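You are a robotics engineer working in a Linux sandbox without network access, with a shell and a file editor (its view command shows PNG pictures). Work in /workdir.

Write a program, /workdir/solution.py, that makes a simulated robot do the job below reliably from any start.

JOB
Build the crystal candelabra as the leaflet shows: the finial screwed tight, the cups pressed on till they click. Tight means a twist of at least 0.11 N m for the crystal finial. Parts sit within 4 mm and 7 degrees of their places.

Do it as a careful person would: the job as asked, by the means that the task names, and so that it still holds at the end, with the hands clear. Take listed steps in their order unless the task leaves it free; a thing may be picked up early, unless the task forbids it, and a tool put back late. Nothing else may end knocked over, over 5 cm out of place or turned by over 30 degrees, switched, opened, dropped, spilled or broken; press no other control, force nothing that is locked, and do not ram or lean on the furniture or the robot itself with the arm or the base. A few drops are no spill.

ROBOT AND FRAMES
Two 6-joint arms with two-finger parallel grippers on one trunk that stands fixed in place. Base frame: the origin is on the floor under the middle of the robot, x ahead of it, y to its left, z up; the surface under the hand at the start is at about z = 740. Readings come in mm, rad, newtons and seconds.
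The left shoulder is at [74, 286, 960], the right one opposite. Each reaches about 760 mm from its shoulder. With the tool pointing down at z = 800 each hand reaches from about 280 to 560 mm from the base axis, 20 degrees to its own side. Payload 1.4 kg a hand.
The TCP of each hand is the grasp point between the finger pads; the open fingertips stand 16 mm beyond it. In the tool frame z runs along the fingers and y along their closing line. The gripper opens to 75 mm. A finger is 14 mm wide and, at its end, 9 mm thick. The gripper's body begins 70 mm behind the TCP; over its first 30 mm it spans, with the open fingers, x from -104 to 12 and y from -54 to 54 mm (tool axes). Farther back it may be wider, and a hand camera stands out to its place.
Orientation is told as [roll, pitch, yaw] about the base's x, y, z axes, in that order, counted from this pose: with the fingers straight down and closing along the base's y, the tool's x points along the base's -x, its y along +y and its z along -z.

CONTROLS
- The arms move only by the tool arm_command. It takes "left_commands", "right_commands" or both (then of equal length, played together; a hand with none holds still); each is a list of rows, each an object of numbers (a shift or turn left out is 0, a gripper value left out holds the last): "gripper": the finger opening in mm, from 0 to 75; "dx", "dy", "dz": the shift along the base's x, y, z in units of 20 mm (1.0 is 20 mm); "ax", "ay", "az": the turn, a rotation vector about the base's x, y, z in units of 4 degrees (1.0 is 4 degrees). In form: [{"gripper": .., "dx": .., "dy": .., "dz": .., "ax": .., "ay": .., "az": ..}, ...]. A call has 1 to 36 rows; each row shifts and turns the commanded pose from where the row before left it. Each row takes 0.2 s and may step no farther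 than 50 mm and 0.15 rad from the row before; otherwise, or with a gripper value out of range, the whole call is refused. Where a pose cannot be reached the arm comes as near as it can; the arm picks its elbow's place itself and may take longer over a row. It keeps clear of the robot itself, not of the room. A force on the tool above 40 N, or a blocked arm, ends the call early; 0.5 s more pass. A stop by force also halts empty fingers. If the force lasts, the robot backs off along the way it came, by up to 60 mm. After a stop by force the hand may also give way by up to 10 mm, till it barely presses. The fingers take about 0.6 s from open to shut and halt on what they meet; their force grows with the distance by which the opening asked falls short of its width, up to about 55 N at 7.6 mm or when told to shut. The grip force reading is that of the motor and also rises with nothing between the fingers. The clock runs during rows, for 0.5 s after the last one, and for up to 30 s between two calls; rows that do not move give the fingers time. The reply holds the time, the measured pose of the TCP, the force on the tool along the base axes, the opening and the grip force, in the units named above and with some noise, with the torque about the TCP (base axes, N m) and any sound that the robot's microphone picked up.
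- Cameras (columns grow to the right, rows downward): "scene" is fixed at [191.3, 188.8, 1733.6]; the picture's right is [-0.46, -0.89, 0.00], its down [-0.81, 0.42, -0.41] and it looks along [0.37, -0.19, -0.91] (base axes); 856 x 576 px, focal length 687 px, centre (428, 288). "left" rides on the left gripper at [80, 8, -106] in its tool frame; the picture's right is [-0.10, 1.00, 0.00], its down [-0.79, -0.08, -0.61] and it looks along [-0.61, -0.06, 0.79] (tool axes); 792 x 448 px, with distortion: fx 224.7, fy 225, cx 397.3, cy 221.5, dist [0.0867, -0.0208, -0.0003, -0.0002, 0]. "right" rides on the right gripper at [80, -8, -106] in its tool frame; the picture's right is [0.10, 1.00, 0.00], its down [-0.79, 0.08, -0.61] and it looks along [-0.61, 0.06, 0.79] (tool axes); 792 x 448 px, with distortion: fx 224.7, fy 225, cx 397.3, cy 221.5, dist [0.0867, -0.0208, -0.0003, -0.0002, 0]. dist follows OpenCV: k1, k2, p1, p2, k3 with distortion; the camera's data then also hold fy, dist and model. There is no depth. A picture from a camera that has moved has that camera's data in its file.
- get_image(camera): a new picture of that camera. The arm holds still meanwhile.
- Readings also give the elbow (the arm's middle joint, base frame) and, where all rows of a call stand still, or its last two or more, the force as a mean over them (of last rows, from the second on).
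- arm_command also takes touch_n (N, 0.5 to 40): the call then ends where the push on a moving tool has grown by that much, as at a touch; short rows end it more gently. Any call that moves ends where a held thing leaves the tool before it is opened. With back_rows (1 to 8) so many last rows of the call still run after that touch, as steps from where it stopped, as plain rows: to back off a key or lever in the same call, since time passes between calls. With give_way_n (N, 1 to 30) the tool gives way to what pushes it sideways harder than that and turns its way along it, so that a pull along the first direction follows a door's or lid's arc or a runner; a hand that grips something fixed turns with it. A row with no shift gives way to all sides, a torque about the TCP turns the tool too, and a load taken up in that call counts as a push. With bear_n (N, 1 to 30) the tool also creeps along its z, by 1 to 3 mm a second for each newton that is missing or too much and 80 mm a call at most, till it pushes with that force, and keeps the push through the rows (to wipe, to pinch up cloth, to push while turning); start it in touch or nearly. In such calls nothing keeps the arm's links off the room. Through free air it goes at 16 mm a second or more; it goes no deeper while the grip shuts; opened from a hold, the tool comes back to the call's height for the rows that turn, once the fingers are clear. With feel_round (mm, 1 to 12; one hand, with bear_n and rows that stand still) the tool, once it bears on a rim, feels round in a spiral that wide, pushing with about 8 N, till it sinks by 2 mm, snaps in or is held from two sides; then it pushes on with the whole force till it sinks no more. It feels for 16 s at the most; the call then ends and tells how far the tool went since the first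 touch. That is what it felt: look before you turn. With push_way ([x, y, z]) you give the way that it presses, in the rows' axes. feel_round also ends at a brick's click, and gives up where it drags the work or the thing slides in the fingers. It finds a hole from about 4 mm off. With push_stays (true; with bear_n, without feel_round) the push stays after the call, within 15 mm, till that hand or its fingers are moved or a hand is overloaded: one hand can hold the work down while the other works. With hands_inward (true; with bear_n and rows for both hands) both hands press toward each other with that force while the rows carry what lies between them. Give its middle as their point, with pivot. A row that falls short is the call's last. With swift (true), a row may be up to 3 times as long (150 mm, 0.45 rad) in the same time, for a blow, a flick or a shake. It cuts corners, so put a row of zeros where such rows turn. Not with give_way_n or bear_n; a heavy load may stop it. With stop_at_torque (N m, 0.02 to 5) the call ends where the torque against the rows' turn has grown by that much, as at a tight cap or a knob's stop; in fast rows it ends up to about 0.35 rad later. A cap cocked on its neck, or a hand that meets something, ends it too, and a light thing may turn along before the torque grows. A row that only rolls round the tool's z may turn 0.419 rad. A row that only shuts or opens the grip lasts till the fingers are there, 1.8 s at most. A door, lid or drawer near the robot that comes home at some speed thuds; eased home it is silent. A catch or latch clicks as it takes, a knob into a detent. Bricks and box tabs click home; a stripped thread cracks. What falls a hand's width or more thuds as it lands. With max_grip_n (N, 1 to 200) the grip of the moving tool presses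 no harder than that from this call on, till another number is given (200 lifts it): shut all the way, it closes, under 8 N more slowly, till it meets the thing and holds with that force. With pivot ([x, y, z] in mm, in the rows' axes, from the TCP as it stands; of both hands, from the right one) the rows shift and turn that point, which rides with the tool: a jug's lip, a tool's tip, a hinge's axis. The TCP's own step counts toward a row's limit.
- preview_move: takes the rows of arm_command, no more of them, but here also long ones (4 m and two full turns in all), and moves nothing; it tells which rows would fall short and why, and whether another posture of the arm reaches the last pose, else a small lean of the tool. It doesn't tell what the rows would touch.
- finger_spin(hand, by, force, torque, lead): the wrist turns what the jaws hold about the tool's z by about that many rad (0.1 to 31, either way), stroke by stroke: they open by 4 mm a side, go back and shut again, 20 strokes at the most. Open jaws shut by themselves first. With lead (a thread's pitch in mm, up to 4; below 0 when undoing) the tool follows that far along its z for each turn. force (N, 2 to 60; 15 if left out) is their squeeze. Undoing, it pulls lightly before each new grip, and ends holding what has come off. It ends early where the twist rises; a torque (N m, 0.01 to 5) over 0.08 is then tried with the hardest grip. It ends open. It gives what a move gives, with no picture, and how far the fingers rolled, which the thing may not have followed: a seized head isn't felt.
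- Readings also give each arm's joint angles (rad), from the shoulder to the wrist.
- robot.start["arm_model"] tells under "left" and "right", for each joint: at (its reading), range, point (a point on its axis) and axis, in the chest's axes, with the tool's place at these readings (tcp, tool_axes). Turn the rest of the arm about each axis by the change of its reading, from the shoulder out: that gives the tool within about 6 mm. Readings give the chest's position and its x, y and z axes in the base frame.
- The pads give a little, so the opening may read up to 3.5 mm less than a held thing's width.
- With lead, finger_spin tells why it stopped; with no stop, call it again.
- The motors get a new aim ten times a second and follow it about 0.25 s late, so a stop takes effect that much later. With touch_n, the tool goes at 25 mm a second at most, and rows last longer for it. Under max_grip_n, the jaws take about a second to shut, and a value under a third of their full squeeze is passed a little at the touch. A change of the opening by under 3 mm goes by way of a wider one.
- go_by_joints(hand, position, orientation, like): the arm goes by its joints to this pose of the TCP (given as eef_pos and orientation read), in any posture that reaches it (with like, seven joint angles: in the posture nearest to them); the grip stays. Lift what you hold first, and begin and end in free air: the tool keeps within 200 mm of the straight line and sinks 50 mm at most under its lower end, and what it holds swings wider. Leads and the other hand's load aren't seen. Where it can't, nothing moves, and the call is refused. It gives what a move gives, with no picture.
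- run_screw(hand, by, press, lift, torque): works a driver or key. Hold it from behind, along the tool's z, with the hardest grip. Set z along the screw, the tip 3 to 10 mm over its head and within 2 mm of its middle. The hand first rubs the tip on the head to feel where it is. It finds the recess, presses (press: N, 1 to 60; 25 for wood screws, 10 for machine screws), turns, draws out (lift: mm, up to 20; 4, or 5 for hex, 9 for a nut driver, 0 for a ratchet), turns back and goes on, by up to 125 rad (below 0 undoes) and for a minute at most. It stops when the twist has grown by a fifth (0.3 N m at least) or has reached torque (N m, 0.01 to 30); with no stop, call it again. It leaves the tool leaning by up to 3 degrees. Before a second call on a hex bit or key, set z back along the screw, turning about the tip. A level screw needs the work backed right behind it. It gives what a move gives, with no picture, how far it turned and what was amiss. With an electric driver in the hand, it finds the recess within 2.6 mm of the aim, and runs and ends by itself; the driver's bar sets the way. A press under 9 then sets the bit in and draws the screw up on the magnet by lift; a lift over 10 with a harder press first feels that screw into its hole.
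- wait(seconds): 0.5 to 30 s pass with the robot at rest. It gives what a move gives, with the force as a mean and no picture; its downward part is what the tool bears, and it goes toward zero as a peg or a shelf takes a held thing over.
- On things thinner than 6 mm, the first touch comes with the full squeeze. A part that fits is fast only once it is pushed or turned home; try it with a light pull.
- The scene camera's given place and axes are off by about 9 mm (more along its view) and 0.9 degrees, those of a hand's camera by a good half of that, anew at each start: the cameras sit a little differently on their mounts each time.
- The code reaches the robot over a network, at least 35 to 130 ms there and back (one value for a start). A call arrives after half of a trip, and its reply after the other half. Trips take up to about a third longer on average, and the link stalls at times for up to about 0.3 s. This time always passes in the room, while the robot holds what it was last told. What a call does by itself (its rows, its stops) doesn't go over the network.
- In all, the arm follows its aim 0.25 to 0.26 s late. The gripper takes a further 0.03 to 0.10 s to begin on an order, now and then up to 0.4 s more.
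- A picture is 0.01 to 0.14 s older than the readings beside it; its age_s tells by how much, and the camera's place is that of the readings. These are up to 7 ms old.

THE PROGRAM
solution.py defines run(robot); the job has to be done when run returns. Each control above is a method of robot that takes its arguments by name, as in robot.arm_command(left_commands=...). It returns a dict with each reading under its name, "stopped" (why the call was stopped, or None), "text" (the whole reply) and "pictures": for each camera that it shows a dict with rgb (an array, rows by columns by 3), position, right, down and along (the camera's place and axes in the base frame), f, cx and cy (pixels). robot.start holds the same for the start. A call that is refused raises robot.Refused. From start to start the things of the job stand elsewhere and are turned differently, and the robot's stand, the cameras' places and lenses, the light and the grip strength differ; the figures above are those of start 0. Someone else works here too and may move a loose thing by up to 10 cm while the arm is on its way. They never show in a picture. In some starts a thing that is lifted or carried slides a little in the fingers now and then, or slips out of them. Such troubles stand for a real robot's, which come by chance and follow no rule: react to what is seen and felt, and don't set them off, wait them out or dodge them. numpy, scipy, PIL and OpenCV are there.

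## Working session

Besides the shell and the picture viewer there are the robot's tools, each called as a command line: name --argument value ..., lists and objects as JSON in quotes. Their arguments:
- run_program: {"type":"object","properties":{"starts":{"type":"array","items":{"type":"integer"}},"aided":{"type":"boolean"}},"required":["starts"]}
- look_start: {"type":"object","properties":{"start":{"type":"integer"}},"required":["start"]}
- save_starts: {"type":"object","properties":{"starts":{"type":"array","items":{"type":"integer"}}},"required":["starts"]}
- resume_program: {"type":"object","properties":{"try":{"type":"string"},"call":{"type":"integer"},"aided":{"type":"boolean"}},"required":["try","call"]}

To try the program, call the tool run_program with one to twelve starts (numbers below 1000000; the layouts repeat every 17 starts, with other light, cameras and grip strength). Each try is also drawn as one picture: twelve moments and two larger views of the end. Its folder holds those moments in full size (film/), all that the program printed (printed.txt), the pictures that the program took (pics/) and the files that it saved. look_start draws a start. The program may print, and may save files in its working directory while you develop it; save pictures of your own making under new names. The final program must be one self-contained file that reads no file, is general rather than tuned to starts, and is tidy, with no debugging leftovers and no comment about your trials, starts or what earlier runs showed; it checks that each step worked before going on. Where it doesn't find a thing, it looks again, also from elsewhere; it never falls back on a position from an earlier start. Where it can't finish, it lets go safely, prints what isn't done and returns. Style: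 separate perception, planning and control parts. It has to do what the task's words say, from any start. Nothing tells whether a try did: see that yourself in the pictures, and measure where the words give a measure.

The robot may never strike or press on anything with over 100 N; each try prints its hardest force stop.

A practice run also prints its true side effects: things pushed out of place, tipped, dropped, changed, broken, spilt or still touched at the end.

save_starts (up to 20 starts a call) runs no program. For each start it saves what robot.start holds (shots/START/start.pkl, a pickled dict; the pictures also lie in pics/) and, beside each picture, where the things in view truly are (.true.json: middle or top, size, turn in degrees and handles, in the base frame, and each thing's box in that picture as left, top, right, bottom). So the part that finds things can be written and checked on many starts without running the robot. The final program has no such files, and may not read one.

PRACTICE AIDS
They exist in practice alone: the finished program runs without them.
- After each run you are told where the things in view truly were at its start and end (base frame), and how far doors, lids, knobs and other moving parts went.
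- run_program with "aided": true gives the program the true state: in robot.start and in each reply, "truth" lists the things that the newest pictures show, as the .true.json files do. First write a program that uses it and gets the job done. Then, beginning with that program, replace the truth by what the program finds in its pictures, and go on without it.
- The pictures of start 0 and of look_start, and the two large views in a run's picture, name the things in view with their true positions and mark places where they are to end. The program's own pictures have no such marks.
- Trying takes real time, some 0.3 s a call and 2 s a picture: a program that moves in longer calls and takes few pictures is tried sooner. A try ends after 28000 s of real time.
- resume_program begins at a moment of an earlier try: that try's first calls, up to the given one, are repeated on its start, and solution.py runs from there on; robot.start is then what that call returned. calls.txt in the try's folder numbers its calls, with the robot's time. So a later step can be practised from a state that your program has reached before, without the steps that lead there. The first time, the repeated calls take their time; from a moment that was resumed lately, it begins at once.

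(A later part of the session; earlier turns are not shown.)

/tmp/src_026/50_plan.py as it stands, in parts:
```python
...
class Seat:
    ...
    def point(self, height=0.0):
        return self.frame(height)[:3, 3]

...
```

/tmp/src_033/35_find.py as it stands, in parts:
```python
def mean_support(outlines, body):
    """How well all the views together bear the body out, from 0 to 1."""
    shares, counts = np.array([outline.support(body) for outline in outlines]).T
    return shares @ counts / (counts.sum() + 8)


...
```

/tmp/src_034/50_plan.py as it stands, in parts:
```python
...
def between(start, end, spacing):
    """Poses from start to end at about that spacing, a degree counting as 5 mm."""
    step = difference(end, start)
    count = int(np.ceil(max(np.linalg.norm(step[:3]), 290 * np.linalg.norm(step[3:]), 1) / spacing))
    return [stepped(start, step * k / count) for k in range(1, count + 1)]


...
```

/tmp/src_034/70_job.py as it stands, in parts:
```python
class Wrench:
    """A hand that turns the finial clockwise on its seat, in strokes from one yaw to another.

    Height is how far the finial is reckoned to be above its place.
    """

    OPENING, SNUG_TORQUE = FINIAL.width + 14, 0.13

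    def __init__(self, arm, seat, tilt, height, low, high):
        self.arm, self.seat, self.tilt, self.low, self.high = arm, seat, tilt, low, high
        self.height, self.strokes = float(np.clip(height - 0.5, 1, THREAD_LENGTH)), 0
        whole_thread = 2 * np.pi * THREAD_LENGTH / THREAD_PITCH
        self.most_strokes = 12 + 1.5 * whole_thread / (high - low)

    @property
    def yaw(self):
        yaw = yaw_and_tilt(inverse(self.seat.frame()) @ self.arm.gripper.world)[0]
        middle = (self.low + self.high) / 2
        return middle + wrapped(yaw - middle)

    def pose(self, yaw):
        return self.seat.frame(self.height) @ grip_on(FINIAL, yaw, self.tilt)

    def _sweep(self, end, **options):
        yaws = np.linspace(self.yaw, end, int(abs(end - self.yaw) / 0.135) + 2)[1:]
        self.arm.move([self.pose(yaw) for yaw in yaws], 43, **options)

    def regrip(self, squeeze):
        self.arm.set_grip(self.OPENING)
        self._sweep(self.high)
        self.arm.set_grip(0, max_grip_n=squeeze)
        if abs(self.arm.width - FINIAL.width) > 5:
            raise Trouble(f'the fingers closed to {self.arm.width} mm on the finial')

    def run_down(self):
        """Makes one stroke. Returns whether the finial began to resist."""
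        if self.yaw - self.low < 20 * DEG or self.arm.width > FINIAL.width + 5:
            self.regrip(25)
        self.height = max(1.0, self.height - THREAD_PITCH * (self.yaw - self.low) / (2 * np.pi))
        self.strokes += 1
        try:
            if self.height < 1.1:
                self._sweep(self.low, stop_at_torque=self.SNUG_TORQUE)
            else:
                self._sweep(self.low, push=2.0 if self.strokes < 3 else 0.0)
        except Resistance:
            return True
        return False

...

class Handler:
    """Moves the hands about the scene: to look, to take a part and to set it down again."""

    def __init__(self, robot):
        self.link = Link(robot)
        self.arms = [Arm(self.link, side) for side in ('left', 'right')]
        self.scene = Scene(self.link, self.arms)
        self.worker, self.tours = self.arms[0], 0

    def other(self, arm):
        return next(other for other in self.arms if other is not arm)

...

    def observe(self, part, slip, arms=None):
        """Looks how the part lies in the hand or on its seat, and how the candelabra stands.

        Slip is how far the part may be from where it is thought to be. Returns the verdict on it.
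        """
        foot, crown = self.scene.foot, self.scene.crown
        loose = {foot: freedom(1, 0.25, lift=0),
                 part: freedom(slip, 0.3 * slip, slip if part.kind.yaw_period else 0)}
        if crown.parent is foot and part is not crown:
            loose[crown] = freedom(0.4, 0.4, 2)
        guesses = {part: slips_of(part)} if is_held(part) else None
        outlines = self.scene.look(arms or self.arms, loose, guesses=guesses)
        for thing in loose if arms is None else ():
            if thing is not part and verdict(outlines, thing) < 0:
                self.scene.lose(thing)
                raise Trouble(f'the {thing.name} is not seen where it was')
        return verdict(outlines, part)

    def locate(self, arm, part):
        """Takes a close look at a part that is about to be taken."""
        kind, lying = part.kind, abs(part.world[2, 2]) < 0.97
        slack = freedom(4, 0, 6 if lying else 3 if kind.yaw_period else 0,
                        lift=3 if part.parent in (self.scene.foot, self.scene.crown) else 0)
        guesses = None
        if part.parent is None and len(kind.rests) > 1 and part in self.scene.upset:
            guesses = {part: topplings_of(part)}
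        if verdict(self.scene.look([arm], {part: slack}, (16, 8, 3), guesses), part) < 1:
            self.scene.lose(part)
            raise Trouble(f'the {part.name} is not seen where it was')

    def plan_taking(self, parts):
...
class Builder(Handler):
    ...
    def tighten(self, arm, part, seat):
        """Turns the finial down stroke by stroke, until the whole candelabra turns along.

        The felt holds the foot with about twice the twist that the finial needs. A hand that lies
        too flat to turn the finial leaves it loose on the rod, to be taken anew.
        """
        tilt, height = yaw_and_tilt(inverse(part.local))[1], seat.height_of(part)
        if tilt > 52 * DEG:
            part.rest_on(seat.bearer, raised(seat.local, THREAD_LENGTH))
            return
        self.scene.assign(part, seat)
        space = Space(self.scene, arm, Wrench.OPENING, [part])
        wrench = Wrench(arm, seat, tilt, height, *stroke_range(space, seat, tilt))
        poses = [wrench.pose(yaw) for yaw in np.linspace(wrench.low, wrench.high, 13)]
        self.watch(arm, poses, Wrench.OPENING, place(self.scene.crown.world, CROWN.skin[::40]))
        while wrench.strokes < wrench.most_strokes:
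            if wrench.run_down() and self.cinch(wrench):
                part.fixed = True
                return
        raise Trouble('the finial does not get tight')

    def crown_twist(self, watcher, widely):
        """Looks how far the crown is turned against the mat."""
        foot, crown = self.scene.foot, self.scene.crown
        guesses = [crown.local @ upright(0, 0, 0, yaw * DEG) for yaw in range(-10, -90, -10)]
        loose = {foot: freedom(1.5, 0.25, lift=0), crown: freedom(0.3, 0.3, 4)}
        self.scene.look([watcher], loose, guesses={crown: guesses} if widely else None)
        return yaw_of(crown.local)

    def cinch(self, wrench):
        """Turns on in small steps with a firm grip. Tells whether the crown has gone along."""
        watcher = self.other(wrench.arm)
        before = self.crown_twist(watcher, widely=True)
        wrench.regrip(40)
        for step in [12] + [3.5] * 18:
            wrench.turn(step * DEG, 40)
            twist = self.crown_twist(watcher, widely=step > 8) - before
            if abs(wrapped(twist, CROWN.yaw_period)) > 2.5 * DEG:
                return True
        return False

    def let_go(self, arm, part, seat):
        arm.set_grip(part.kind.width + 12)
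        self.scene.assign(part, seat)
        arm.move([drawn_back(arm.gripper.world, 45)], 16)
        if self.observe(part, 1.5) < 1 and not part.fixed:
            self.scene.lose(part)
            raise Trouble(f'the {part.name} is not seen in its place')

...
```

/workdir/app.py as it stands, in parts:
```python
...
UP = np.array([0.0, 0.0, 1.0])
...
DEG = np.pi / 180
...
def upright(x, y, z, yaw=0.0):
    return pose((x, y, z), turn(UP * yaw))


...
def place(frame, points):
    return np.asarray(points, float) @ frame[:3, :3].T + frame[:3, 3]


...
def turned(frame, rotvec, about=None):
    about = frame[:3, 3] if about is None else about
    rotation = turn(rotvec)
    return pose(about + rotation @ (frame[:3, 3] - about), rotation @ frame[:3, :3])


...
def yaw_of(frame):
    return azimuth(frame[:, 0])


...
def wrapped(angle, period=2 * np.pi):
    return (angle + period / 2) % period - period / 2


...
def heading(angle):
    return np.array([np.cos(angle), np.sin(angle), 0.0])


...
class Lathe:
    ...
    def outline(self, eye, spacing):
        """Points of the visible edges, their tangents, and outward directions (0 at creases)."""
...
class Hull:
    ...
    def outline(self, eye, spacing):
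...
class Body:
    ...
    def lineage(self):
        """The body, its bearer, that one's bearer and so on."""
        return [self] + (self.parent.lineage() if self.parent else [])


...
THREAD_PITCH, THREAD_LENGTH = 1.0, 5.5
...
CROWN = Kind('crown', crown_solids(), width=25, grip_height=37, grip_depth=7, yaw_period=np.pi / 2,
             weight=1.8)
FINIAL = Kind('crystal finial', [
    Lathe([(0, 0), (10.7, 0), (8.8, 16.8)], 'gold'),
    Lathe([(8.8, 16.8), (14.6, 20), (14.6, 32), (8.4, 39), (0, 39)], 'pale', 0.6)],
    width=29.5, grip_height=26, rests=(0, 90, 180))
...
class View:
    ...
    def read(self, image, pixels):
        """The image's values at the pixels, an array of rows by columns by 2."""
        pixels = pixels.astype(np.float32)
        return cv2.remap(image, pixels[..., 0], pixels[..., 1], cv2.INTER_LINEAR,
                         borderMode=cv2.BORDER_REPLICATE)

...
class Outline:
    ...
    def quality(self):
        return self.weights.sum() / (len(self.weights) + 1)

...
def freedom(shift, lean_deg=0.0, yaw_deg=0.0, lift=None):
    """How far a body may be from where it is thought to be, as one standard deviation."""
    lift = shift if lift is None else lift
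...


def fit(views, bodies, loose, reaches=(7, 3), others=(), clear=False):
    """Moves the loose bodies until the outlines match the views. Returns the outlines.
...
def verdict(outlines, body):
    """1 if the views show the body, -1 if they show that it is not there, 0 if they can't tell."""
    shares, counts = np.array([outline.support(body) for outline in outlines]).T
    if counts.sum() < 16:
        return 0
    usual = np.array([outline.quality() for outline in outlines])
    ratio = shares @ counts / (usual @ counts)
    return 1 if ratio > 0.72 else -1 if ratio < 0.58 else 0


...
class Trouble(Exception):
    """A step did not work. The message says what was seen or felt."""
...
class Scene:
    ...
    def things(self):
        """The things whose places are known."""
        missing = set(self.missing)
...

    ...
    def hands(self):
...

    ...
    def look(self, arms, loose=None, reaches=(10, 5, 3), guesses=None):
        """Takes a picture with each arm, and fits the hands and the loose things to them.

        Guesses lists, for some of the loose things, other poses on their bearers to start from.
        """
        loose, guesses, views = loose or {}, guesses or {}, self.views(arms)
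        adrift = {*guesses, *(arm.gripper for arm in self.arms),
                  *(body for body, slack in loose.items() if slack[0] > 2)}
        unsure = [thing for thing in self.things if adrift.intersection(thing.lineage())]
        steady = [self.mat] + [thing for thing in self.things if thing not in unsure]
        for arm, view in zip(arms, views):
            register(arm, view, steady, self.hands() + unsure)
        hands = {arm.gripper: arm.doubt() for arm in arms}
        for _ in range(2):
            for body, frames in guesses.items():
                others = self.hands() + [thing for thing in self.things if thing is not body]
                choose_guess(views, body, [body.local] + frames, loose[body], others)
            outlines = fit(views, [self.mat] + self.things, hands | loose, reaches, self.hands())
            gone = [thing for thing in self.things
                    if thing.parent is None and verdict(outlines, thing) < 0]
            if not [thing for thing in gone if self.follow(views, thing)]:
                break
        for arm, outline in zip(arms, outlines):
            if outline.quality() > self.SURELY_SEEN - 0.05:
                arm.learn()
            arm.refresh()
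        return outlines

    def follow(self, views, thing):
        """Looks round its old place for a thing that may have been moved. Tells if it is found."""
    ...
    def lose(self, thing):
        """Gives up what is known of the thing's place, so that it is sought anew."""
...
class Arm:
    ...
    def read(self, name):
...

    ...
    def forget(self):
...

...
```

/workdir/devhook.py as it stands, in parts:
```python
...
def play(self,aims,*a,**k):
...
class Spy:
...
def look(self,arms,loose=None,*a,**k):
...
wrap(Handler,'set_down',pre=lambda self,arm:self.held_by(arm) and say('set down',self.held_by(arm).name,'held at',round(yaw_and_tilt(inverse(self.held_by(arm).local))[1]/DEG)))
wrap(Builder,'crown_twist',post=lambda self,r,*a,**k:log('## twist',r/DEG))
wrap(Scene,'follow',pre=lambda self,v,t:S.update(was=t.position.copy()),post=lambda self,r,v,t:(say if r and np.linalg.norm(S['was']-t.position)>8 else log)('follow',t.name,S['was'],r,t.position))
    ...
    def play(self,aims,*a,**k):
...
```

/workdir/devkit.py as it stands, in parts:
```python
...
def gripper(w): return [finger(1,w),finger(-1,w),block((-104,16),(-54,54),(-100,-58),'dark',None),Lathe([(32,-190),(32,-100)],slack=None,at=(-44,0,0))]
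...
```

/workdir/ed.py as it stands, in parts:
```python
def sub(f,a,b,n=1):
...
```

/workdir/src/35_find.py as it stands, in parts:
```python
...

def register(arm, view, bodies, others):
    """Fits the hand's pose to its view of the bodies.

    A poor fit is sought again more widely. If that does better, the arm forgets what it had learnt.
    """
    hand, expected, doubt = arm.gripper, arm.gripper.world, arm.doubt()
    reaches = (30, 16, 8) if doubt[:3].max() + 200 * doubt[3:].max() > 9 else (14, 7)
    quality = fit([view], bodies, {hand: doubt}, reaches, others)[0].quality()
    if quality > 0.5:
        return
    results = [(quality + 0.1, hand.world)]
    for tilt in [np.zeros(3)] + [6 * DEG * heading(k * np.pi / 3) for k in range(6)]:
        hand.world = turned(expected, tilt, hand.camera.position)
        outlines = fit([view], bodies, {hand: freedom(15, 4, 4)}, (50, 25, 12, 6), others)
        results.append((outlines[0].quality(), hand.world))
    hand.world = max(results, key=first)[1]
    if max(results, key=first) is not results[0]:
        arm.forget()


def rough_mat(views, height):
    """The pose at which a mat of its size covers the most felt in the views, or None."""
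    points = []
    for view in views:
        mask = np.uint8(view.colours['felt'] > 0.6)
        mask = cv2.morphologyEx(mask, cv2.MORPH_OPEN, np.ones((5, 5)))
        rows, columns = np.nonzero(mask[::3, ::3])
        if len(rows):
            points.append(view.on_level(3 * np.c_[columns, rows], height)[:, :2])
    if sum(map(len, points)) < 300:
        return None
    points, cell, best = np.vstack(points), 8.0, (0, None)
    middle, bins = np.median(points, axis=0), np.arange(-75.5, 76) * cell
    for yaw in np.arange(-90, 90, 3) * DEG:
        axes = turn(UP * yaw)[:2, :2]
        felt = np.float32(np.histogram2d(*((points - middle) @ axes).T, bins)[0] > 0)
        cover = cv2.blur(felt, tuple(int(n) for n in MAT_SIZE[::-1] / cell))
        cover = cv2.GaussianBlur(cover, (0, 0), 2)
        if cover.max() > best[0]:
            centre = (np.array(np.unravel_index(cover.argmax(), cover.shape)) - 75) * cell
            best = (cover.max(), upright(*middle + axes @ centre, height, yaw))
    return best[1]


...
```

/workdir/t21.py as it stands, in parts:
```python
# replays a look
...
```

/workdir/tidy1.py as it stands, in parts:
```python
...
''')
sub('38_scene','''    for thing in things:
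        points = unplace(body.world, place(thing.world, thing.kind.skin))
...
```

View /workdir/runs/034_start210/film.png

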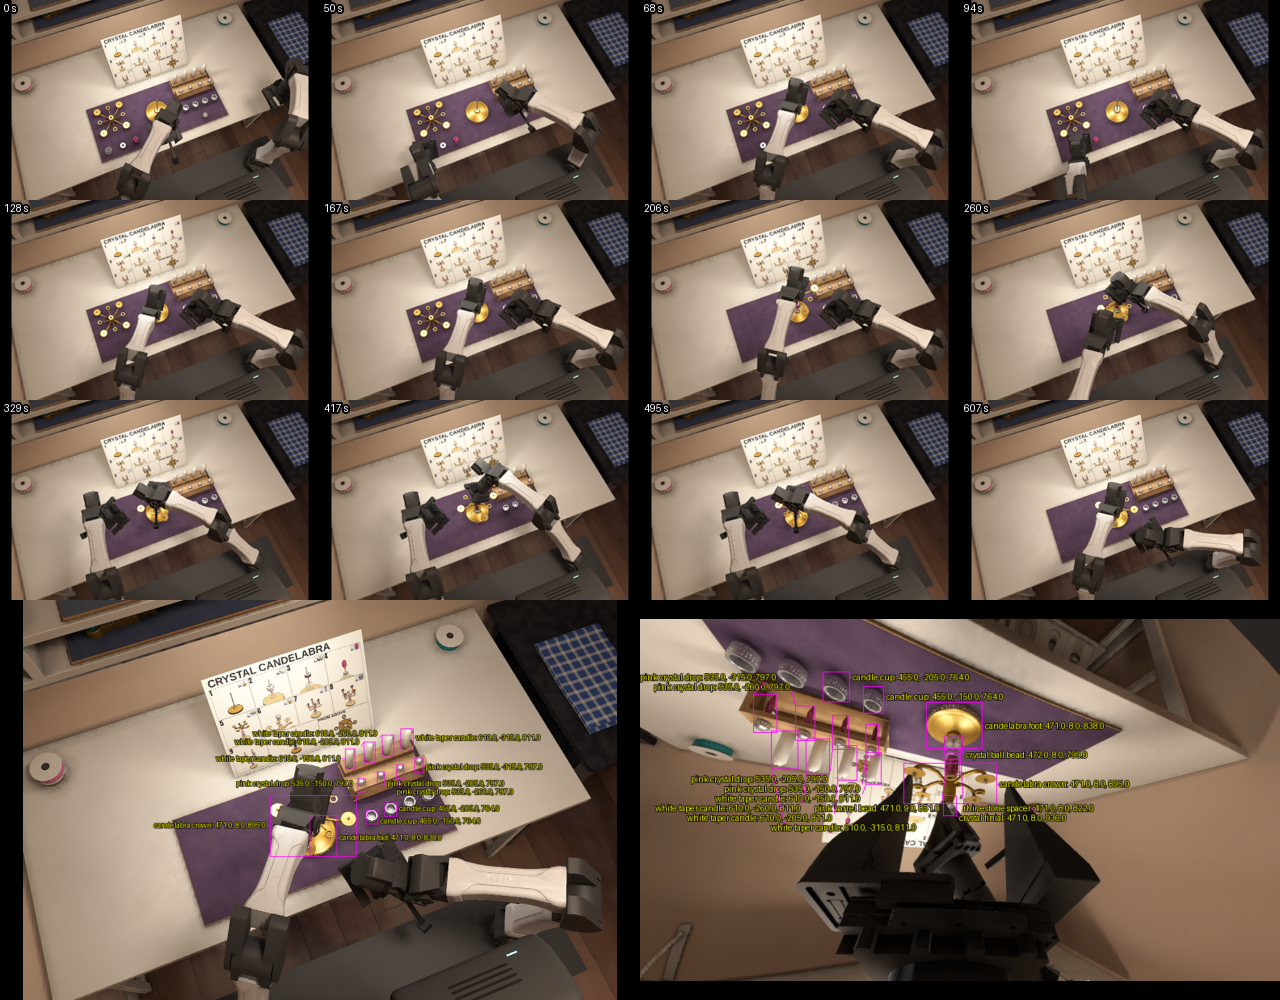

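```bash
cd /workdir; export OMP_NUM_THREADS=1 OPENBLAS_NUM_THREADS=1; python3 - <<'E'
from ed import sub
s=open('src/35_find.py').read()
a=s.index('def register('); b=s.index('def rough_mat(')
s=s[:a]+'''def register(arm, view, mat, things, others):
    """Fits the hand's pose to its view of the mat and the things.

    Where that fails it is sought more widely, and if found, the arm forgets what it had learnt.
    """
    def attempt(frame, slack, reaches):
        hand.world = frame
        outlines = fit([view], [mat] + things, {hand: slack}, reaches, others)
        return (outlines[0].quality(), mean_support(outlines, mat)), hand.world

    hand, expected, doubt, enough = arm.gripper, arm.gripper.world, arm.doubt(), 0.47
    wide = doubt[:3].max() + 200 * doubt[3:].max() > 9
    scores, fitted = attempt(expected, doubt, (30, 16, 8) if wide else (14, 7))
    if max(scores) > enough:
        return
    tilts = [np.zeros(3)] + [6 * DEG * heading(k * np.pi / 3) for k in range(6)]
    scores, found = max((attempt(turned(expected, tilt, hand.camera.position), freedom(15, 4, 4),
                                 (50, 25, 12, 6)) for tilt in tilts), key=lambda pair: min(pair[0]))
    hand.world = found if min(scores) > enough else fitted
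    if min(scores) > enough:
        arm.forget()


'''+s[b:]
open('src/35_find.py','w').write(s)
sub('38_scene','''        steady = [self.mat] + [thing for thing in self.things if thing not in unsure]
''','''        steady = [thing for thing in self.things if thing not in unsure]
''')
sub('38_scene','register(arm, view, steady, self.hands() + unsure)','register(arm, view, self.mat, steady, self.hands() + unsure)')
sub('38_scene','''            if not [thing for thing in gone if self.follow(views, thing)]:
                break
''','''            astray = verdict(outlines, self.mat) < 0
            if astray or not [thing for thing in gone if self.follow(views, thing)]:
                break
''')
sub('38_scene','''            if outline.quality() > self.SURELY_SEEN - 0.05:
''','''            if max(outline.quality(), mean_support([outline], self.mat)) > self.SURELY_SEEN:
''')
sub('30_fit','''    usual = np.array([outline.quality() for outline in outlines])
''','''    usual = np.array([max(outline.quality(), 0.55) for outline in outlines])
''')
s=open('src/70_job.py').read()
a=s.index("    OPENING, SNUG_TORQUE ="); b=s.index("    @property\n    def yaw(self)")
s=s[:a]+'''    OPENING, SNUG_TORQUE, PART_STROKE = FINIAL.width + 14, 0.13, 20 * DEG

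    def __init__(self, arm, seat, tilt, height, low, high):
        self.arm, self.seat, self.tilt, self.low, self.high = arm, seat, tilt, low, high
        self.height = float(np.clip(height - 0.5, 1, THREAD_LENGTH))

'''+s[b:]
a=s.index("    def run_down(self):"); b=s.index("class Handler:")
s=s[:a]+'''    def _make_room(self, angle, squeeze):
        if self.yaw - angle < self.low:
            self.regrip(squeeze)

    def run_down(self):
        """Makes whole strokes until the finial is near its place. The first two press a little."""
        pushes = itertools.chain([2.0, 2.0], itertools.repeat(0.0))
        while self.height > 1.0:
            self._make_room(self.PART_STROKE, 25)
            self.height -= THREAD_PITCH * (self.yaw - self.low) / (2 * np.pi)
            self._sweep(self.low, push=next(pushes))

    def feel_on(self):
        """Makes part of a stroke. Returns whether the finial began to resist."""
        self._make_room(self.PART_STROKE / 2, 25)
        try:
            self._sweep(max(self.low, self.yaw - self.PART_STROKE), stop_at_torque=self.SNUG_TORQUE)
        except Resistance:
            return True
        return False

    def force_on(self, angle, squeeze):
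        """Turns on by the angle, about the axis as the hand feels it."""
        self._make_room(angle, squeeze)
        aim = self.arm.aim
        axis = self.seat.point() + aim[:3, 3] - self.arm.gripper.position
        self.arm.play(between(aim, turned(aim, -UP * angle, axis), 20))


'''+s[b:]
a=s.index("        while wrench.strokes < wrench.most_strokes:"); b=s.index("    def let_go(")
s=s[:a]+'''        wrench.run_down()
        for _ in range(int(2 * np.pi * (THREAD_LENGTH + 1) / THREAD_PITCH / Wrench.PART_STROKE)):
            resists = wrench.feel_on()
            if (self.crown_turn(arm) > 2.5 * DEG or resists) and self.cinch(wrench):
                part.fixed = True
                return
        raise Trouble('the finial does not get tight')

    def crown_turn(self, worker):
        """Has the other hand look how far the crown has turned clockwise since it was last seen."""
        foot, crown, before = self.scene.foot, self.scene.crown, self.scene.crown.local
        guesses = [before @ upright(0, 0, 0, -yaw * DEG) for yaw in (8, 16, 24)]
        loose = {foot: freedom(2, 0.25, lift=0), crown: freedom(0.3, 0.3, 4)}
        self.scene.look([self.other(worker)], loose, guesses={crown: guesses})
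        return wrapped(yaw_of(before) - yaw_of(crown.local), CROWN.yaw_period)

    def cinch(self, wrench):
        """Turns on in small steps with a firm grip. Tells whether the crown has gone along."""
        wrench.regrip(40)
        self.crown_turn(wrench.arm)
        twist = 0.0
        for _ in range(15):
            wrench.force_on(3.5 * DEG, 40)
            twist += self.crown_turn(wrench.arm)
            if twist > 3.5 * DEG:
                return True
        return False

'''+s[b:]
open('src/70_job.py','w').write(s)
sub('70_job','''        if verdict(self.scene.look([arm], {part: slack}, (16, 8, 3), guesses), part) < 1:
            self.scene.lose(part)
            raise Trouble(f'the {part.name} is not seen where it was')
''','''        outlines = self.scene.look([arm], {part: slack}, (16, 8, 3), guesses)
        self.confirm(outlines, [self.scene.crown] if self.scene.foot in part.lineage() else [])
        self.confirm(outlines, [part], least=1)
''')
sub('70_job','''        for thing in loose if arms is None else ():
            if thing is not part and verdict(outlines, thing) < 0:
                self.scene.lose(thing)
                raise Trouble(f'the {thing.name} is not seen where it was')
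        return verdict(outlines, part)
''','''        self.confirm(outlines, [thing for thing in loose if thing is not part and arms is None])
        return verdict(outlines, part)
''')
sub('70_job','''    def observe(self, part, slip, arms=None):''','''    def confirm(self, outlines, things, least=0):
        """Raises trouble where one of the things does not get at least that verdict."""
        for thing in things:
            if thing in self.scene.things and verdict(outlines, thing) < least:
                self.scene.lose(thing)
                raise Trouble(f'the {thing.name} is not seen where it was')

    def observe(self, part, slip, arms=None):''')
E
sed -i "s/wrap(Builder,'crown_twist',post=lambda self,r,\*a,\*\*k:log('## twist',r\/DEG))/wrap(Builder,'crown_turn',post=lambda self,r,*a,**k:log('## twist',round(r\/DEG,1)))/" devhook.py
python3 build.py dev; python3 t21.py 034_start206 3; python3 t21.py 034_start210 29;  python3 t21.py 034_start210 31; python3 t21.py 034_start210 33; cat src/50_plan.py
```

```text
[array([12.9, 12.8,  9.1,  1.7,  1.8,  1.4])]
[(np.float64(0.57), array([ 1.5, 17.8, -2.7,  0.5, -5.5, -1.7]))] 0.8690528470000001
[array([1.8, 1.8, 1.7, 0.4, 0.4, 0.4])]
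[(np.float64(0.32), array([ 0.9, -0.5, -0.7,  0.1,  0. ,  0.2]))] 0.6430004349999998
[array([3.2, 2.6, 2.3, 0.6, 0.8, 0.5])]
follow foot [496.   -9.9 749.1] False [496.   -9.9 749.1]
[(np.float64(0.46), array([-0.7, -0.6, -1. , -0.2, -0.6,  0.3]))] 1.152550654
[array([2.4, 2.3, 2.2, 0.5, 0.5, 0.5])]
follow foot [496.   -9.9 749.1] True [472.7   0.7 749.1]
## follow foot [496.   -9.9 749.1] True [472.7   0.7 749.1]
follow candle cup [ 455.1 -319.5  749.1] False [ 455.1 -319.5  749.1]
[(np.float64(0.42), array([-0. , -1.1, -0.6,  0.2, -0.3,  0.3]))] 2.6089198629999997
# ========================================================================= planning

LOOK_HEIGHT, HOVER = 55.0, 20.0


def tool_axes(yaw, tilt):
    """The fingers pointing down, tilted forward and then turned about the vertical."""
    return turn(UP * yaw) @ turn((0, -tilt, 0)) @ FINGERS_DOWN


def yaw_and_tilt(hand):
    return np.arctan2(-hand[0, 1], hand[1, 1]), np.arctan2(-hand[2, 0], -hand[2, 2])


def grip_on(kind, yaw, tilt):
    """The pose of the hand that holds a part, in the part's frame."""
    axes = tool_axes(yaw, tilt)
    return pose(UP * kind.grip_height - axes[:, 2] * kind.grip_depth, axes)


def centred(held, kind):
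    """A part's pose in the tool frame once the closing fingers have lined it up between them."""
    middle = place(held, UP * kind.grip_height)
    held = turned(held, swing(held[:3, 2], held[:3, 2] * (1, 0, 1)), middle)
    return shifted(held, middle * (0, -1, 0))


def between(start, end, spacing):
    """Poses from start to end at about that spacing, a degree counting as 5 mm."""
    step = difference(end, start)
    count = int(np.ceil(max(np.linalg.norm(step[:3]), 290 * np.linalg.norm(step[3:]), 1) / spacing))
    return [stepped(start, step * k / count) for k in range(1, count + 1)]


def carrying(hand, part, goal):
    """The hand's pose that brings the part which it holds to the goal, with the least turn."""
    held = hand @ part.local
    hand = turned(hand, swing(held[:3, 2], goal[:3, 2]), held[:3, 3])
    if part.kind.yaw_period:
        twist = wrapped(yaw_of(goal) - yaw_of(hand @ part.local), part.kind.yaw_period)
        hand = turned(hand, UP * twist, held[:3, 3])
    return shifted(hand, goal[:3, 3] - held[:3, 3])


class Space:
    """The room that one hand has among the things and beside the points on the other arm.

    Whatever lies close to the rest, the spot on which a part is taken or set, is left out.
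    The gap to the other arm is widened each time that the robot has stopped for it.
    """

    LEAST_STRAIN, ARM_GAP = 0.68, 6.0

    def __init__(self, scene, arm, opening=None, leave=(), other_arm=(), rest=None):
        self.scene, self.arm = scene, arm
        self.shells = arm.gripper.shells(arm.width if opening is None else opening)
        clouds = [np.zeros((0, 3))]
        for thing in scene.things:
            if thing.parent is arm.gripper and thing not in leave:
                self.shells += [(thing.local, hull) for hull in thing.kind.envelope]
            elif thing not in leave:
                clouds.append(place(thing.world, thing.kind.skin))
        points = np.vstack(clouds)
        if rest is not None:
            x, y, z = (points - rest).T
            points = points[(np.hypot(x, y) > 32) | (np.abs(z + 7) > 9)]
        self.points = np.vstack([points, np.reshape(other_arm, (-1, 3))])
        self.arm_gap = self.ARM_GAP + 12 * min(arm.link.near_misses, 3)
        self.pads = np.repeat([0, self.arm_gap], [len(points), len(other_arm)])
        self.corners = np.vstack([place(frame, hull.corners) for frame, hull in self.shells])

    def clearance(self, hand, enough=30.0):
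        """The distance from the hand in that pose to the nearest thing, or to the leaflet."""
        points = unplace(hand, self.points)
        beyond = unplace(self.scene.mat.world, place(hand, self.corners))[:, 0].max()
        nearest = min(enough, MAT_SIZE[0] / 2 + 70 - beyond)
        for frame, hull in self.shells:
            offsets, reach = points - place(frame, hull.centre), hull.radius + self.arm_gap
            near = np.einsum('ij,ij->i', offsets, offsets) < (reach + nearest) ** 2
            if near.any():
                gaps = hull.distance(unplace(frame, points[near])) - self.pads[near]
                nearest = min(nearest, gaps.min())
        return nearest

    def height(self, hand):
        corners = place(hand, self.corners)
        return (corners[:, 2] - self.scene.ground(corners)).min()

    def is_roomy(self, hand):
        return self.clearance(hand) > 25 and self.arm.margin(hand) > 0.03

    def strain(self, poses):
        """A cost for working in these poses: high near the joints' stops or near other things."""
        gap, margin = 25.0, 0.5
        for hand in poses[::-1]:
            gap = self.clearance(hand, gap)
            if gap < 1.5 or self.height(hand) < -1:
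                return np.inf
        for hand in (poses[0], poses[-2], poses[-1]):
            margin = min(margin, self.arm.margin(hand))
            if margin < 0.02:
                return np.inf
        return 0.1 / margin + 12 / gap


def detours(arm, end, level):
    """An end of a way, and poses to go round by: drawn in, or raised to the level and above."""
    inward = unit((arm.shoulder - end[:3, 3]) * (1, 1, 0))
    rises = {0.0} | {level - end[2, 3] + extra for extra in (0, 35, 70, 120)}
    return [end] + [shifted(end, UP * rise + inward * back)
                    for rise in sorted(rises) for back in (0, 70, 140) if rise or back]


def length_of(way):
    return sum(np.linalg.norm(a[:3, 3] - b[:3, 3]) + 10 for a, b in zip(way, way[1:]) if a is not b)


def choose_route(space, goal):
    """The shortest clear way to the goal through at most two other poses.

    The room that it leaves may be as small as that at either end, but grows away from them.
    """
    arm, start = space.arm, space.arm.gripper.world
    if space.clearance(goal) < 0:
        raise Trouble(f'the place for the {arm.side} hand is not free')
    room_at_ends = np.array([(space.clearance(end), space.height(end)) for end in (start, goal)])
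    ends, shortfalls = np.array([start[:3, 3], goal[:3, 3]]), {}

    def shortfall(a, b):
        """By how much the leg from a to b lacks room at the worst; infinite if by much."""
        worst = 0.0
        for hand in between(a, b, 14):
            away = np.linalg.norm(ends - hand[:3, 3], axis=1, keepdims=True)
            gap, height = np.minimum((room_at_ends - 2 + 0.2 * away).min(axis=0), 24)
            worst = max(worst, gap - space.clearance(hand, 24), height - space.height(hand))
            if worst > 10:
                return np.inf
        return worst if all(arm.margin(hand) > 0 for hand in between(a, b, 90)) else np.inf

    def is_clear(a, b, allowed):
        if a is not b and (id(a), id(b)) not in shortfalls:
            shortfalls[id(a), id(b)] = shortfall(a, b)
        return a is b or shortfalls[id(a), id(b)] < allowed

    level = ends[:, 2].max()
    ways = sorted(itertools.product([start], detours(arm, start, level), detours(arm, goal, level),
                                    [goal]), key=length_of)
    for allowed, (_, a, b, _) in itertools.product((0.5, 5, 10), ways):
        if all(is_clear(*leg, allowed) for leg in ((start, a), (b, goal), (a, b))):
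            return [hand for hand in (a, b) if hand is not start and hand is not goal] + [goal]
    raise Trouble(f'the {arm.side} hand has no clear way')


def bearing(arm, point):
    return azimuth(point - arm.shoulder)


def awkwardness(arm, hand):
    """A cost for how far the hand is turned away from the direction in which its arm reaches."""
    off = wrapped(yaw_and_tilt(hand)[0] - bearing(arm, hand[:3, 3]))
    return 0.5 * off ** 2 if abs(off) < 112 * DEG else np.inf


def least_strained(space, options, bound=np.inf):
    """Of the options, each a cost and poses, the one with the least sum of cost and strain."""
    best = (bound, None)
    for cost, poses in sorted(options, key=first):
        if cost + Space.LEAST_STRAIN < best[0]:
            best = min(best, (cost + space.strain(poses), poses), key=first)
    return best if best[1] else (np.inf, None)


def ledge_under(kind, point):
    """Where a part that stands or hangs with its base at the point is borne."""
    return point + UP * kind.sunk * (kind is DROP)


def release_height(seat, grip):
    """How far above its place a part is let go. The hand must not meet the rod or the mat."""
    if seat.kind not in BEADS:
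        return 2.0 if seat.kind is DROP else 0.0
    over_rod = seat.depth - grip[2, 3] - 56 / max(-grip[2, 2], 0.1)
    over_mat = 15 - seat.local[2, 3] - place(grip, (102, 0, -95))[2]
    return max(0.0, over_rod, over_mat)


def seating_space(scene, arm, part, seat):
    rest = ledge_under(part.kind, seat.point())
    return Space(scene, arm, part.kind.width + 12, [part], rest=rest)


def choose_seating(space, seat, grip):
    """The easiest poses through which a hand with that grip seats a part, after their cost."""
    if seat.kind.yaw_period:
        spins = np.arange(4) * seat.kind.yaw_period
    else:
        spins = (bearing(space.arm, seat.point()) - yaw_of(seat.frame()) - yaw_and_tilt(grip)[0]
                 + np.arange(-96, 97, 12) * DEG)
    options = []
    for spin in spins if 10 * DEG < yaw_and_tilt(grip)[1] < 108 * DEG else []:
        high, low = (seat.frame(height) @ upright(0, 0, 0, spin) @ grip
                     for height in (seat.depth + HOVER, release_height(seat, grip)))
        options.append((awkwardness(space.arm, low),
                        [high, *between(high, low, 30), drawn_back(low, 45)]))
    return least_strained(space, options)


def settlings(kind, tilt):
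    """Ways to set down a part held at that tilt: cost, the hand's tilt and turn, the part's rest.

    The best leave it upright, or else lying with its top away from the arm.
    """
    options = []
    for rest in {*kind.rests, *-kind.rests}:
        lying = abs(np.sin(rest)) > 0.1
        tolerance = 15 * DEG if lying else 32 * DEG * kind.radius / kind.height
        for hand_tilt in {np.clip(wrapped(tilt - rest), -limit * DEG, (15 + limit) * DEG)
                          for limit in (15, 30)}:
            miss = wrapped(tilt - rest - hand_tilt) / tolerance
            for off in np.array([0, 40, -40, 70, -70, 100, -100]) * DEG:
                top = lying * wrapped(off + np.pi * (rest < 0))
                cost = 0.5 * rest ** 2 + 1.2 * top ** 2 + miss ** 2 + 0.3 * off ** 2
                options.append((cost, hand_tilt, off, rest))
    return sorted(options)


def choose_set_down(scene, arm, part):
    """Poses through which the hand sets its part down on the mat, with room to take it anew."""
    kind = part.kind
    taken = np.vstack([place(thing.world, thing.kind.skin) for thing in scene.things
                       if thing is not part])
    ways, options = settlings(kind, yaw_and_tilt(inverse(part.local))[1])[:12], []
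    for spot in place(scene.mat.world, [(x, y, 0) for x in (-110, -70, -30, 40)
                                        for y in range(-300, 301, 40)]):
        room = np.hypot(*(taken - spot)[:, :2].T).min() - max(kind.radius, kind.height / 2)
        away = np.linalg.norm((spot - arm.shoulder)[:2])
        for cost, tilt, off, rest in ways if room > 15 and away < 500 else []:
            yaw = bearing(arm, spot) + off
            hand = pose(rotation=tool_axes(yaw, tilt))
            hand = shifted(hand, spot - kind.middle(hand @ part.local))
            lowest = min(kind.lowest(hand @ part.local), place(hand, FINGERTIPS)[:, 2].min())
            hand = raised(hand, scene.level + 1.5 - lowest)
            again = tool_axes(yaw + np.pi * (rest < 0), (-10 if rest else 40) * DEG)
            again = pose(spot + UP * 20, again)
            poses = [raised(hand, LOOK_HEIGHT), raised(again, LOOK_HEIGHT), again, hand,
                     drawn_back(hand, 45)]
            options.append((cost + 60 / room + away / 200, poses))
    poses = least_strained(Space(scene, arm, kind.width + 12, [part]), options)[1]
    if poses is None:
        raise Trouble(f'there is no room to set the {part.name} down')
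    return poses[0], poses[-2]


def takings(arm, part, frame, tilt):
    """Ways to take a part in that frame at that tilt against it: their cost and the hand's poses.

    The hand comes from above, or else from behind.
    """
    kind, on_end = part.kind, abs(frame[2, 2]) > 0.97
    ahead = (heading(bearing(arm, frame[:3, 3])) if on_end else -UP) @ frame[:3, :3]
    lift = max(LOOK_HEIGHT, kind.sunk + 15 if part.parent else 0)
    floor, options = kind.lowest(frame), []
    for spin in azimuth(ahead) + np.arange(0, 360, 12 if on_end else 180) * DEG:
        hand = frame @ grip_on(kind, spin, tilt)
        hand = raised(hand, max(0, floor + 1.5 - place(hand, FINGERTIPS)[:, 2].min()))
        cost, (yaw, hand_tilt) = awkwardness(arm, hand), yaw_and_tilt(hand)
        if np.isfinite(cost) and -38 * DEG < hand_tilt < 63 * DEG:
            ways = [(0, UP)] + [(1.5, unit(0.35 * UP - heading(yaw)))] * (part.parent is None)
            options += [(cost + extra, [shifted(hand, way * lift), shifted(hand, way * 25), hand])
                        for extra, way in ways]
    return options


class Taking:
    """How an arm takes a part that it sees in that frame: the hand's opening and its poses."""

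    def __init__(self, arm, part, frame, opening, poses):
        self.arm, self.part, self.frame, self.opening, self.poses = arm, part, frame, opening, poses
        self.grip = inverse(frame) @ poses[-1]
        self.way_out = unit(poses[0][:3, 3] - poses[-1][:3, 3])


def easiest_taking(scene, part, narrow, bound):
    """The cost of the easiest way to take the part for its seat, if under the bound, and that way.

    A grip with which the hand can't seat the part is the last choice, for it needs setting down.
    With narrow, the fingers open less, and may brush what stands beside the part.
    """
    kind, seat, best = part.kind, scene.seat_for(part), (bound, None)
    tilts = [(0.15 * rank, tilt) for rank, tilt in enumerate(seat.tilts)]
    tilts += sorted((1.5 + min(abs(tilt - seat.tilts[0]), 1.5), tilt)
                    for tilt in np.arange(-180, 180, 10) * DEG)
    frames = [part.world] + [kind.flipped(part.world)] * (kind in BEADS)
    for arm in sorted(scene.arms, key=lambda arm: np.linalg.norm(part.position - arm.shoulder)):
        crossing = max(0, -part.position[1] * np.sign(arm.shoulder[1])) / 50
        at_part = Space(scene, arm, kind.width + (3 if narrow else 20), [part],
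                        rest=ledge_under(kind, part.position) if part.parent else None)
        at_seat = seating_space(scene, arm, part, seat)
        for (tilt_cost, tilt), frame in itertools.product(tilts, frames):
            spare = best[0] - crossing - tilt_cost - Space.LEAST_STRAIN
            options = takings(arm, part, frame, tilt) if spare > Space.LEAST_STRAIN else []
            for group in [[option] for option in options] if kind.yaw_period else [options]:
                cost, poses = least_strained(at_part, group, spare)
                if poses:
                    taking = Taking(arm, part, frame, kind.width + (11 if narrow else 20), poses)
                    onward = min(choose_seating(at_seat, seat, taking.grip)[0],
                                 10 + 2 * settlings(kind, tilt)[0][0])
                    best = min(best, (crossing + tilt_cost + cost + onward, taking), key=first)
    return best


def neighbours_of(scene, part):
    """The small parts of other kinds that lie loose close to this one, the nearest first."""
    others = [(np.linalg.norm(thing.position - part.position), thing) for thing in scene.things
              if thing.parent is None and thing.kind not in (FOOT, RACK, CROWN, part.kind)]
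    return [thing for away, thing in sorted(others, key=first) if away < 60 + part.kind.height]


def choose_taking(scene, parts):
    """How to take one of the parts, upright and near ones first, or else one that is in the way."""
    parts = sorted(parts, key=lambda part: np.hypot(*part.position[:2]) + 1e3 * lean_of(part.world))
    for group, narrow in itertools.product((parts, neighbours_of(scene, parts[0])), (False, True)):
        best = (np.inf, None)
        for rank, part in enumerate(group):
            cost, taking = easiest_taking(scene, part, narrow, best[0] - 2 * rank)
            if taking:
                best = (cost + 2 * rank, taking)
        if best[1]:
            return best[1]
    return None


def watch_poses(arm, target, other_eye):
    """Poses from which to watch the target, with costs: best near and across the other's sight."""
    options = [(-0.4, arm.gripper.world)]
    for yaw in bearing(arm, target) + np.arange(-60, 61, 20) * DEG:
        for tilt, back, up in ((25, 70, 50), (25, 105, 70), (35, 80, 30), (35, 115, 50),
                               (35, 130, 60), (35, 150, 70), (35, 170, 75), (35, 190, 80),
                               (35, 225, 90), (35, 265, 100)):
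            position = target - heading(yaw) * back + UP * up
            options.append((0.0, pose(position, tool_axes(yaw, tilt * DEG))))
    for cost, hand in options:
        eye = hand @ arm.gripper.camera.local
        sight = target - eye[:3, 3]
        in_line = np.cos(azimuth(sight) - azimuth(target - other_eye)) ** 2
        off_centre = 1 - unit(sight) @ eye[:3, 2]
        yield cost + np.linalg.norm(sight) / 120 + 2.5 * in_line + 6 * off_centre, hand


def choose_watch_pose(scene, arm, worker, poses, opening, points):
    """A pose from which the arm's camera sees the points, clear of the working hand.

    That one goes through the poses, and works in the first.
    """
    swept = np.vstack([worker.skin(hand, opening) for hand in poses] + [points])
    space = Space(scene, arm, FULL_OPENING, other_arm=swept)
    covers = [Body('', [hull], poses[0] @ frame) for frame, hull in worker.gripper.shells(opening)]
    covers += [thing for thing in scene.things if thing.parent is not worker.gripper]
    other_eye = place(poses[0], worker.gripper.camera.local[:3, 3])
    (mount, _), *shells = arm.gripper.shells(FULL_OPENING)
    best = (np.inf, None)
    for cost, hand in sorted(watch_poses(arm, points.mean(axis=0), other_eye), key=first):
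        if cost < best[0] and space.is_roomy(hand):
            own = [Body('', [hull], hand @ frame) for frame, hull in shells]
            hidden = behind(place(hand, mount[:3, 3]), points, covers + own)
            best = min(best, (cost + 3 * hidden.mean(), hand), key=first)
    if best[1] is None:
        raise Trouble(f'the {arm.side} hand finds no place to watch from')
    return best[1]


def park_pose(arm):
    """A pose high on the arm's own side, clear of all the work."""
    side = np.sign(arm.shoulder[1])
    return pose((340, 270 * side, TABLE_HEIGHT + 260), tool_axes(-20 * DEG * side, 25 * DEG))


# Places over the mat's left half, as ahead, across, height and yaw in degrees, a row for a tour.
LOOKOUTS = (((-110, 230, 215, 0), (-130, 110, 215, -10)),
            ((-40, 300, 190, -35), (-150, 40, 190, -25), (0, 170, 230, -45)),
            ((-170, 300, 200, 15), (-60, 200, 170, 30), (-170, 150, 160, -40)))


def lookouts(scene, arm, tour):
    """Free poses from which the hand's camera looks over its side of the mat."""
    side, space, poses = np.sign(arm.shoulder[1]), Space(scene, arm, 20), []
    for ahead, across, height, yaw in LOOKOUTS[tour % len(LOOKOUTS)]:
        axes = tool_axes(side * yaw * DEG, 18 * DEG)
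        hands = [scene.mat.world @ pose((ahead - back, side * across, height), axes)
                 for back in (0, 40, 80)]
        poses += [hand for hand in hands if space.is_roomy(hand)][:1]
    return poses


def stroke_range(space, seat, tilt):
    """The widest run of yaws through which the hand can turn a part on its seat."""
    yaws = bearing(space.arm, seat.point()) - yaw_of(seat.frame()) + np.arange(-60, 61, 10) * DEG
    hands = [seat.frame(4) @ grip_on(seat.kind, yaw, tilt) for yaw in yaws]
    free = [space.arm.margin(hand) > 0.08 and space.clearance(hand) > 8 for hand in hands]
    runs = [(j - i, yaws[i], yaws[j]) for i in range(len(yaws)) for j in range(i + 2, len(yaws))
            if all(free[i:j + 1])]
    if not runs:
        raise Trouble(f'there is no room to turn the {seat.kind.name}')
    return max(runs)[1:]
```

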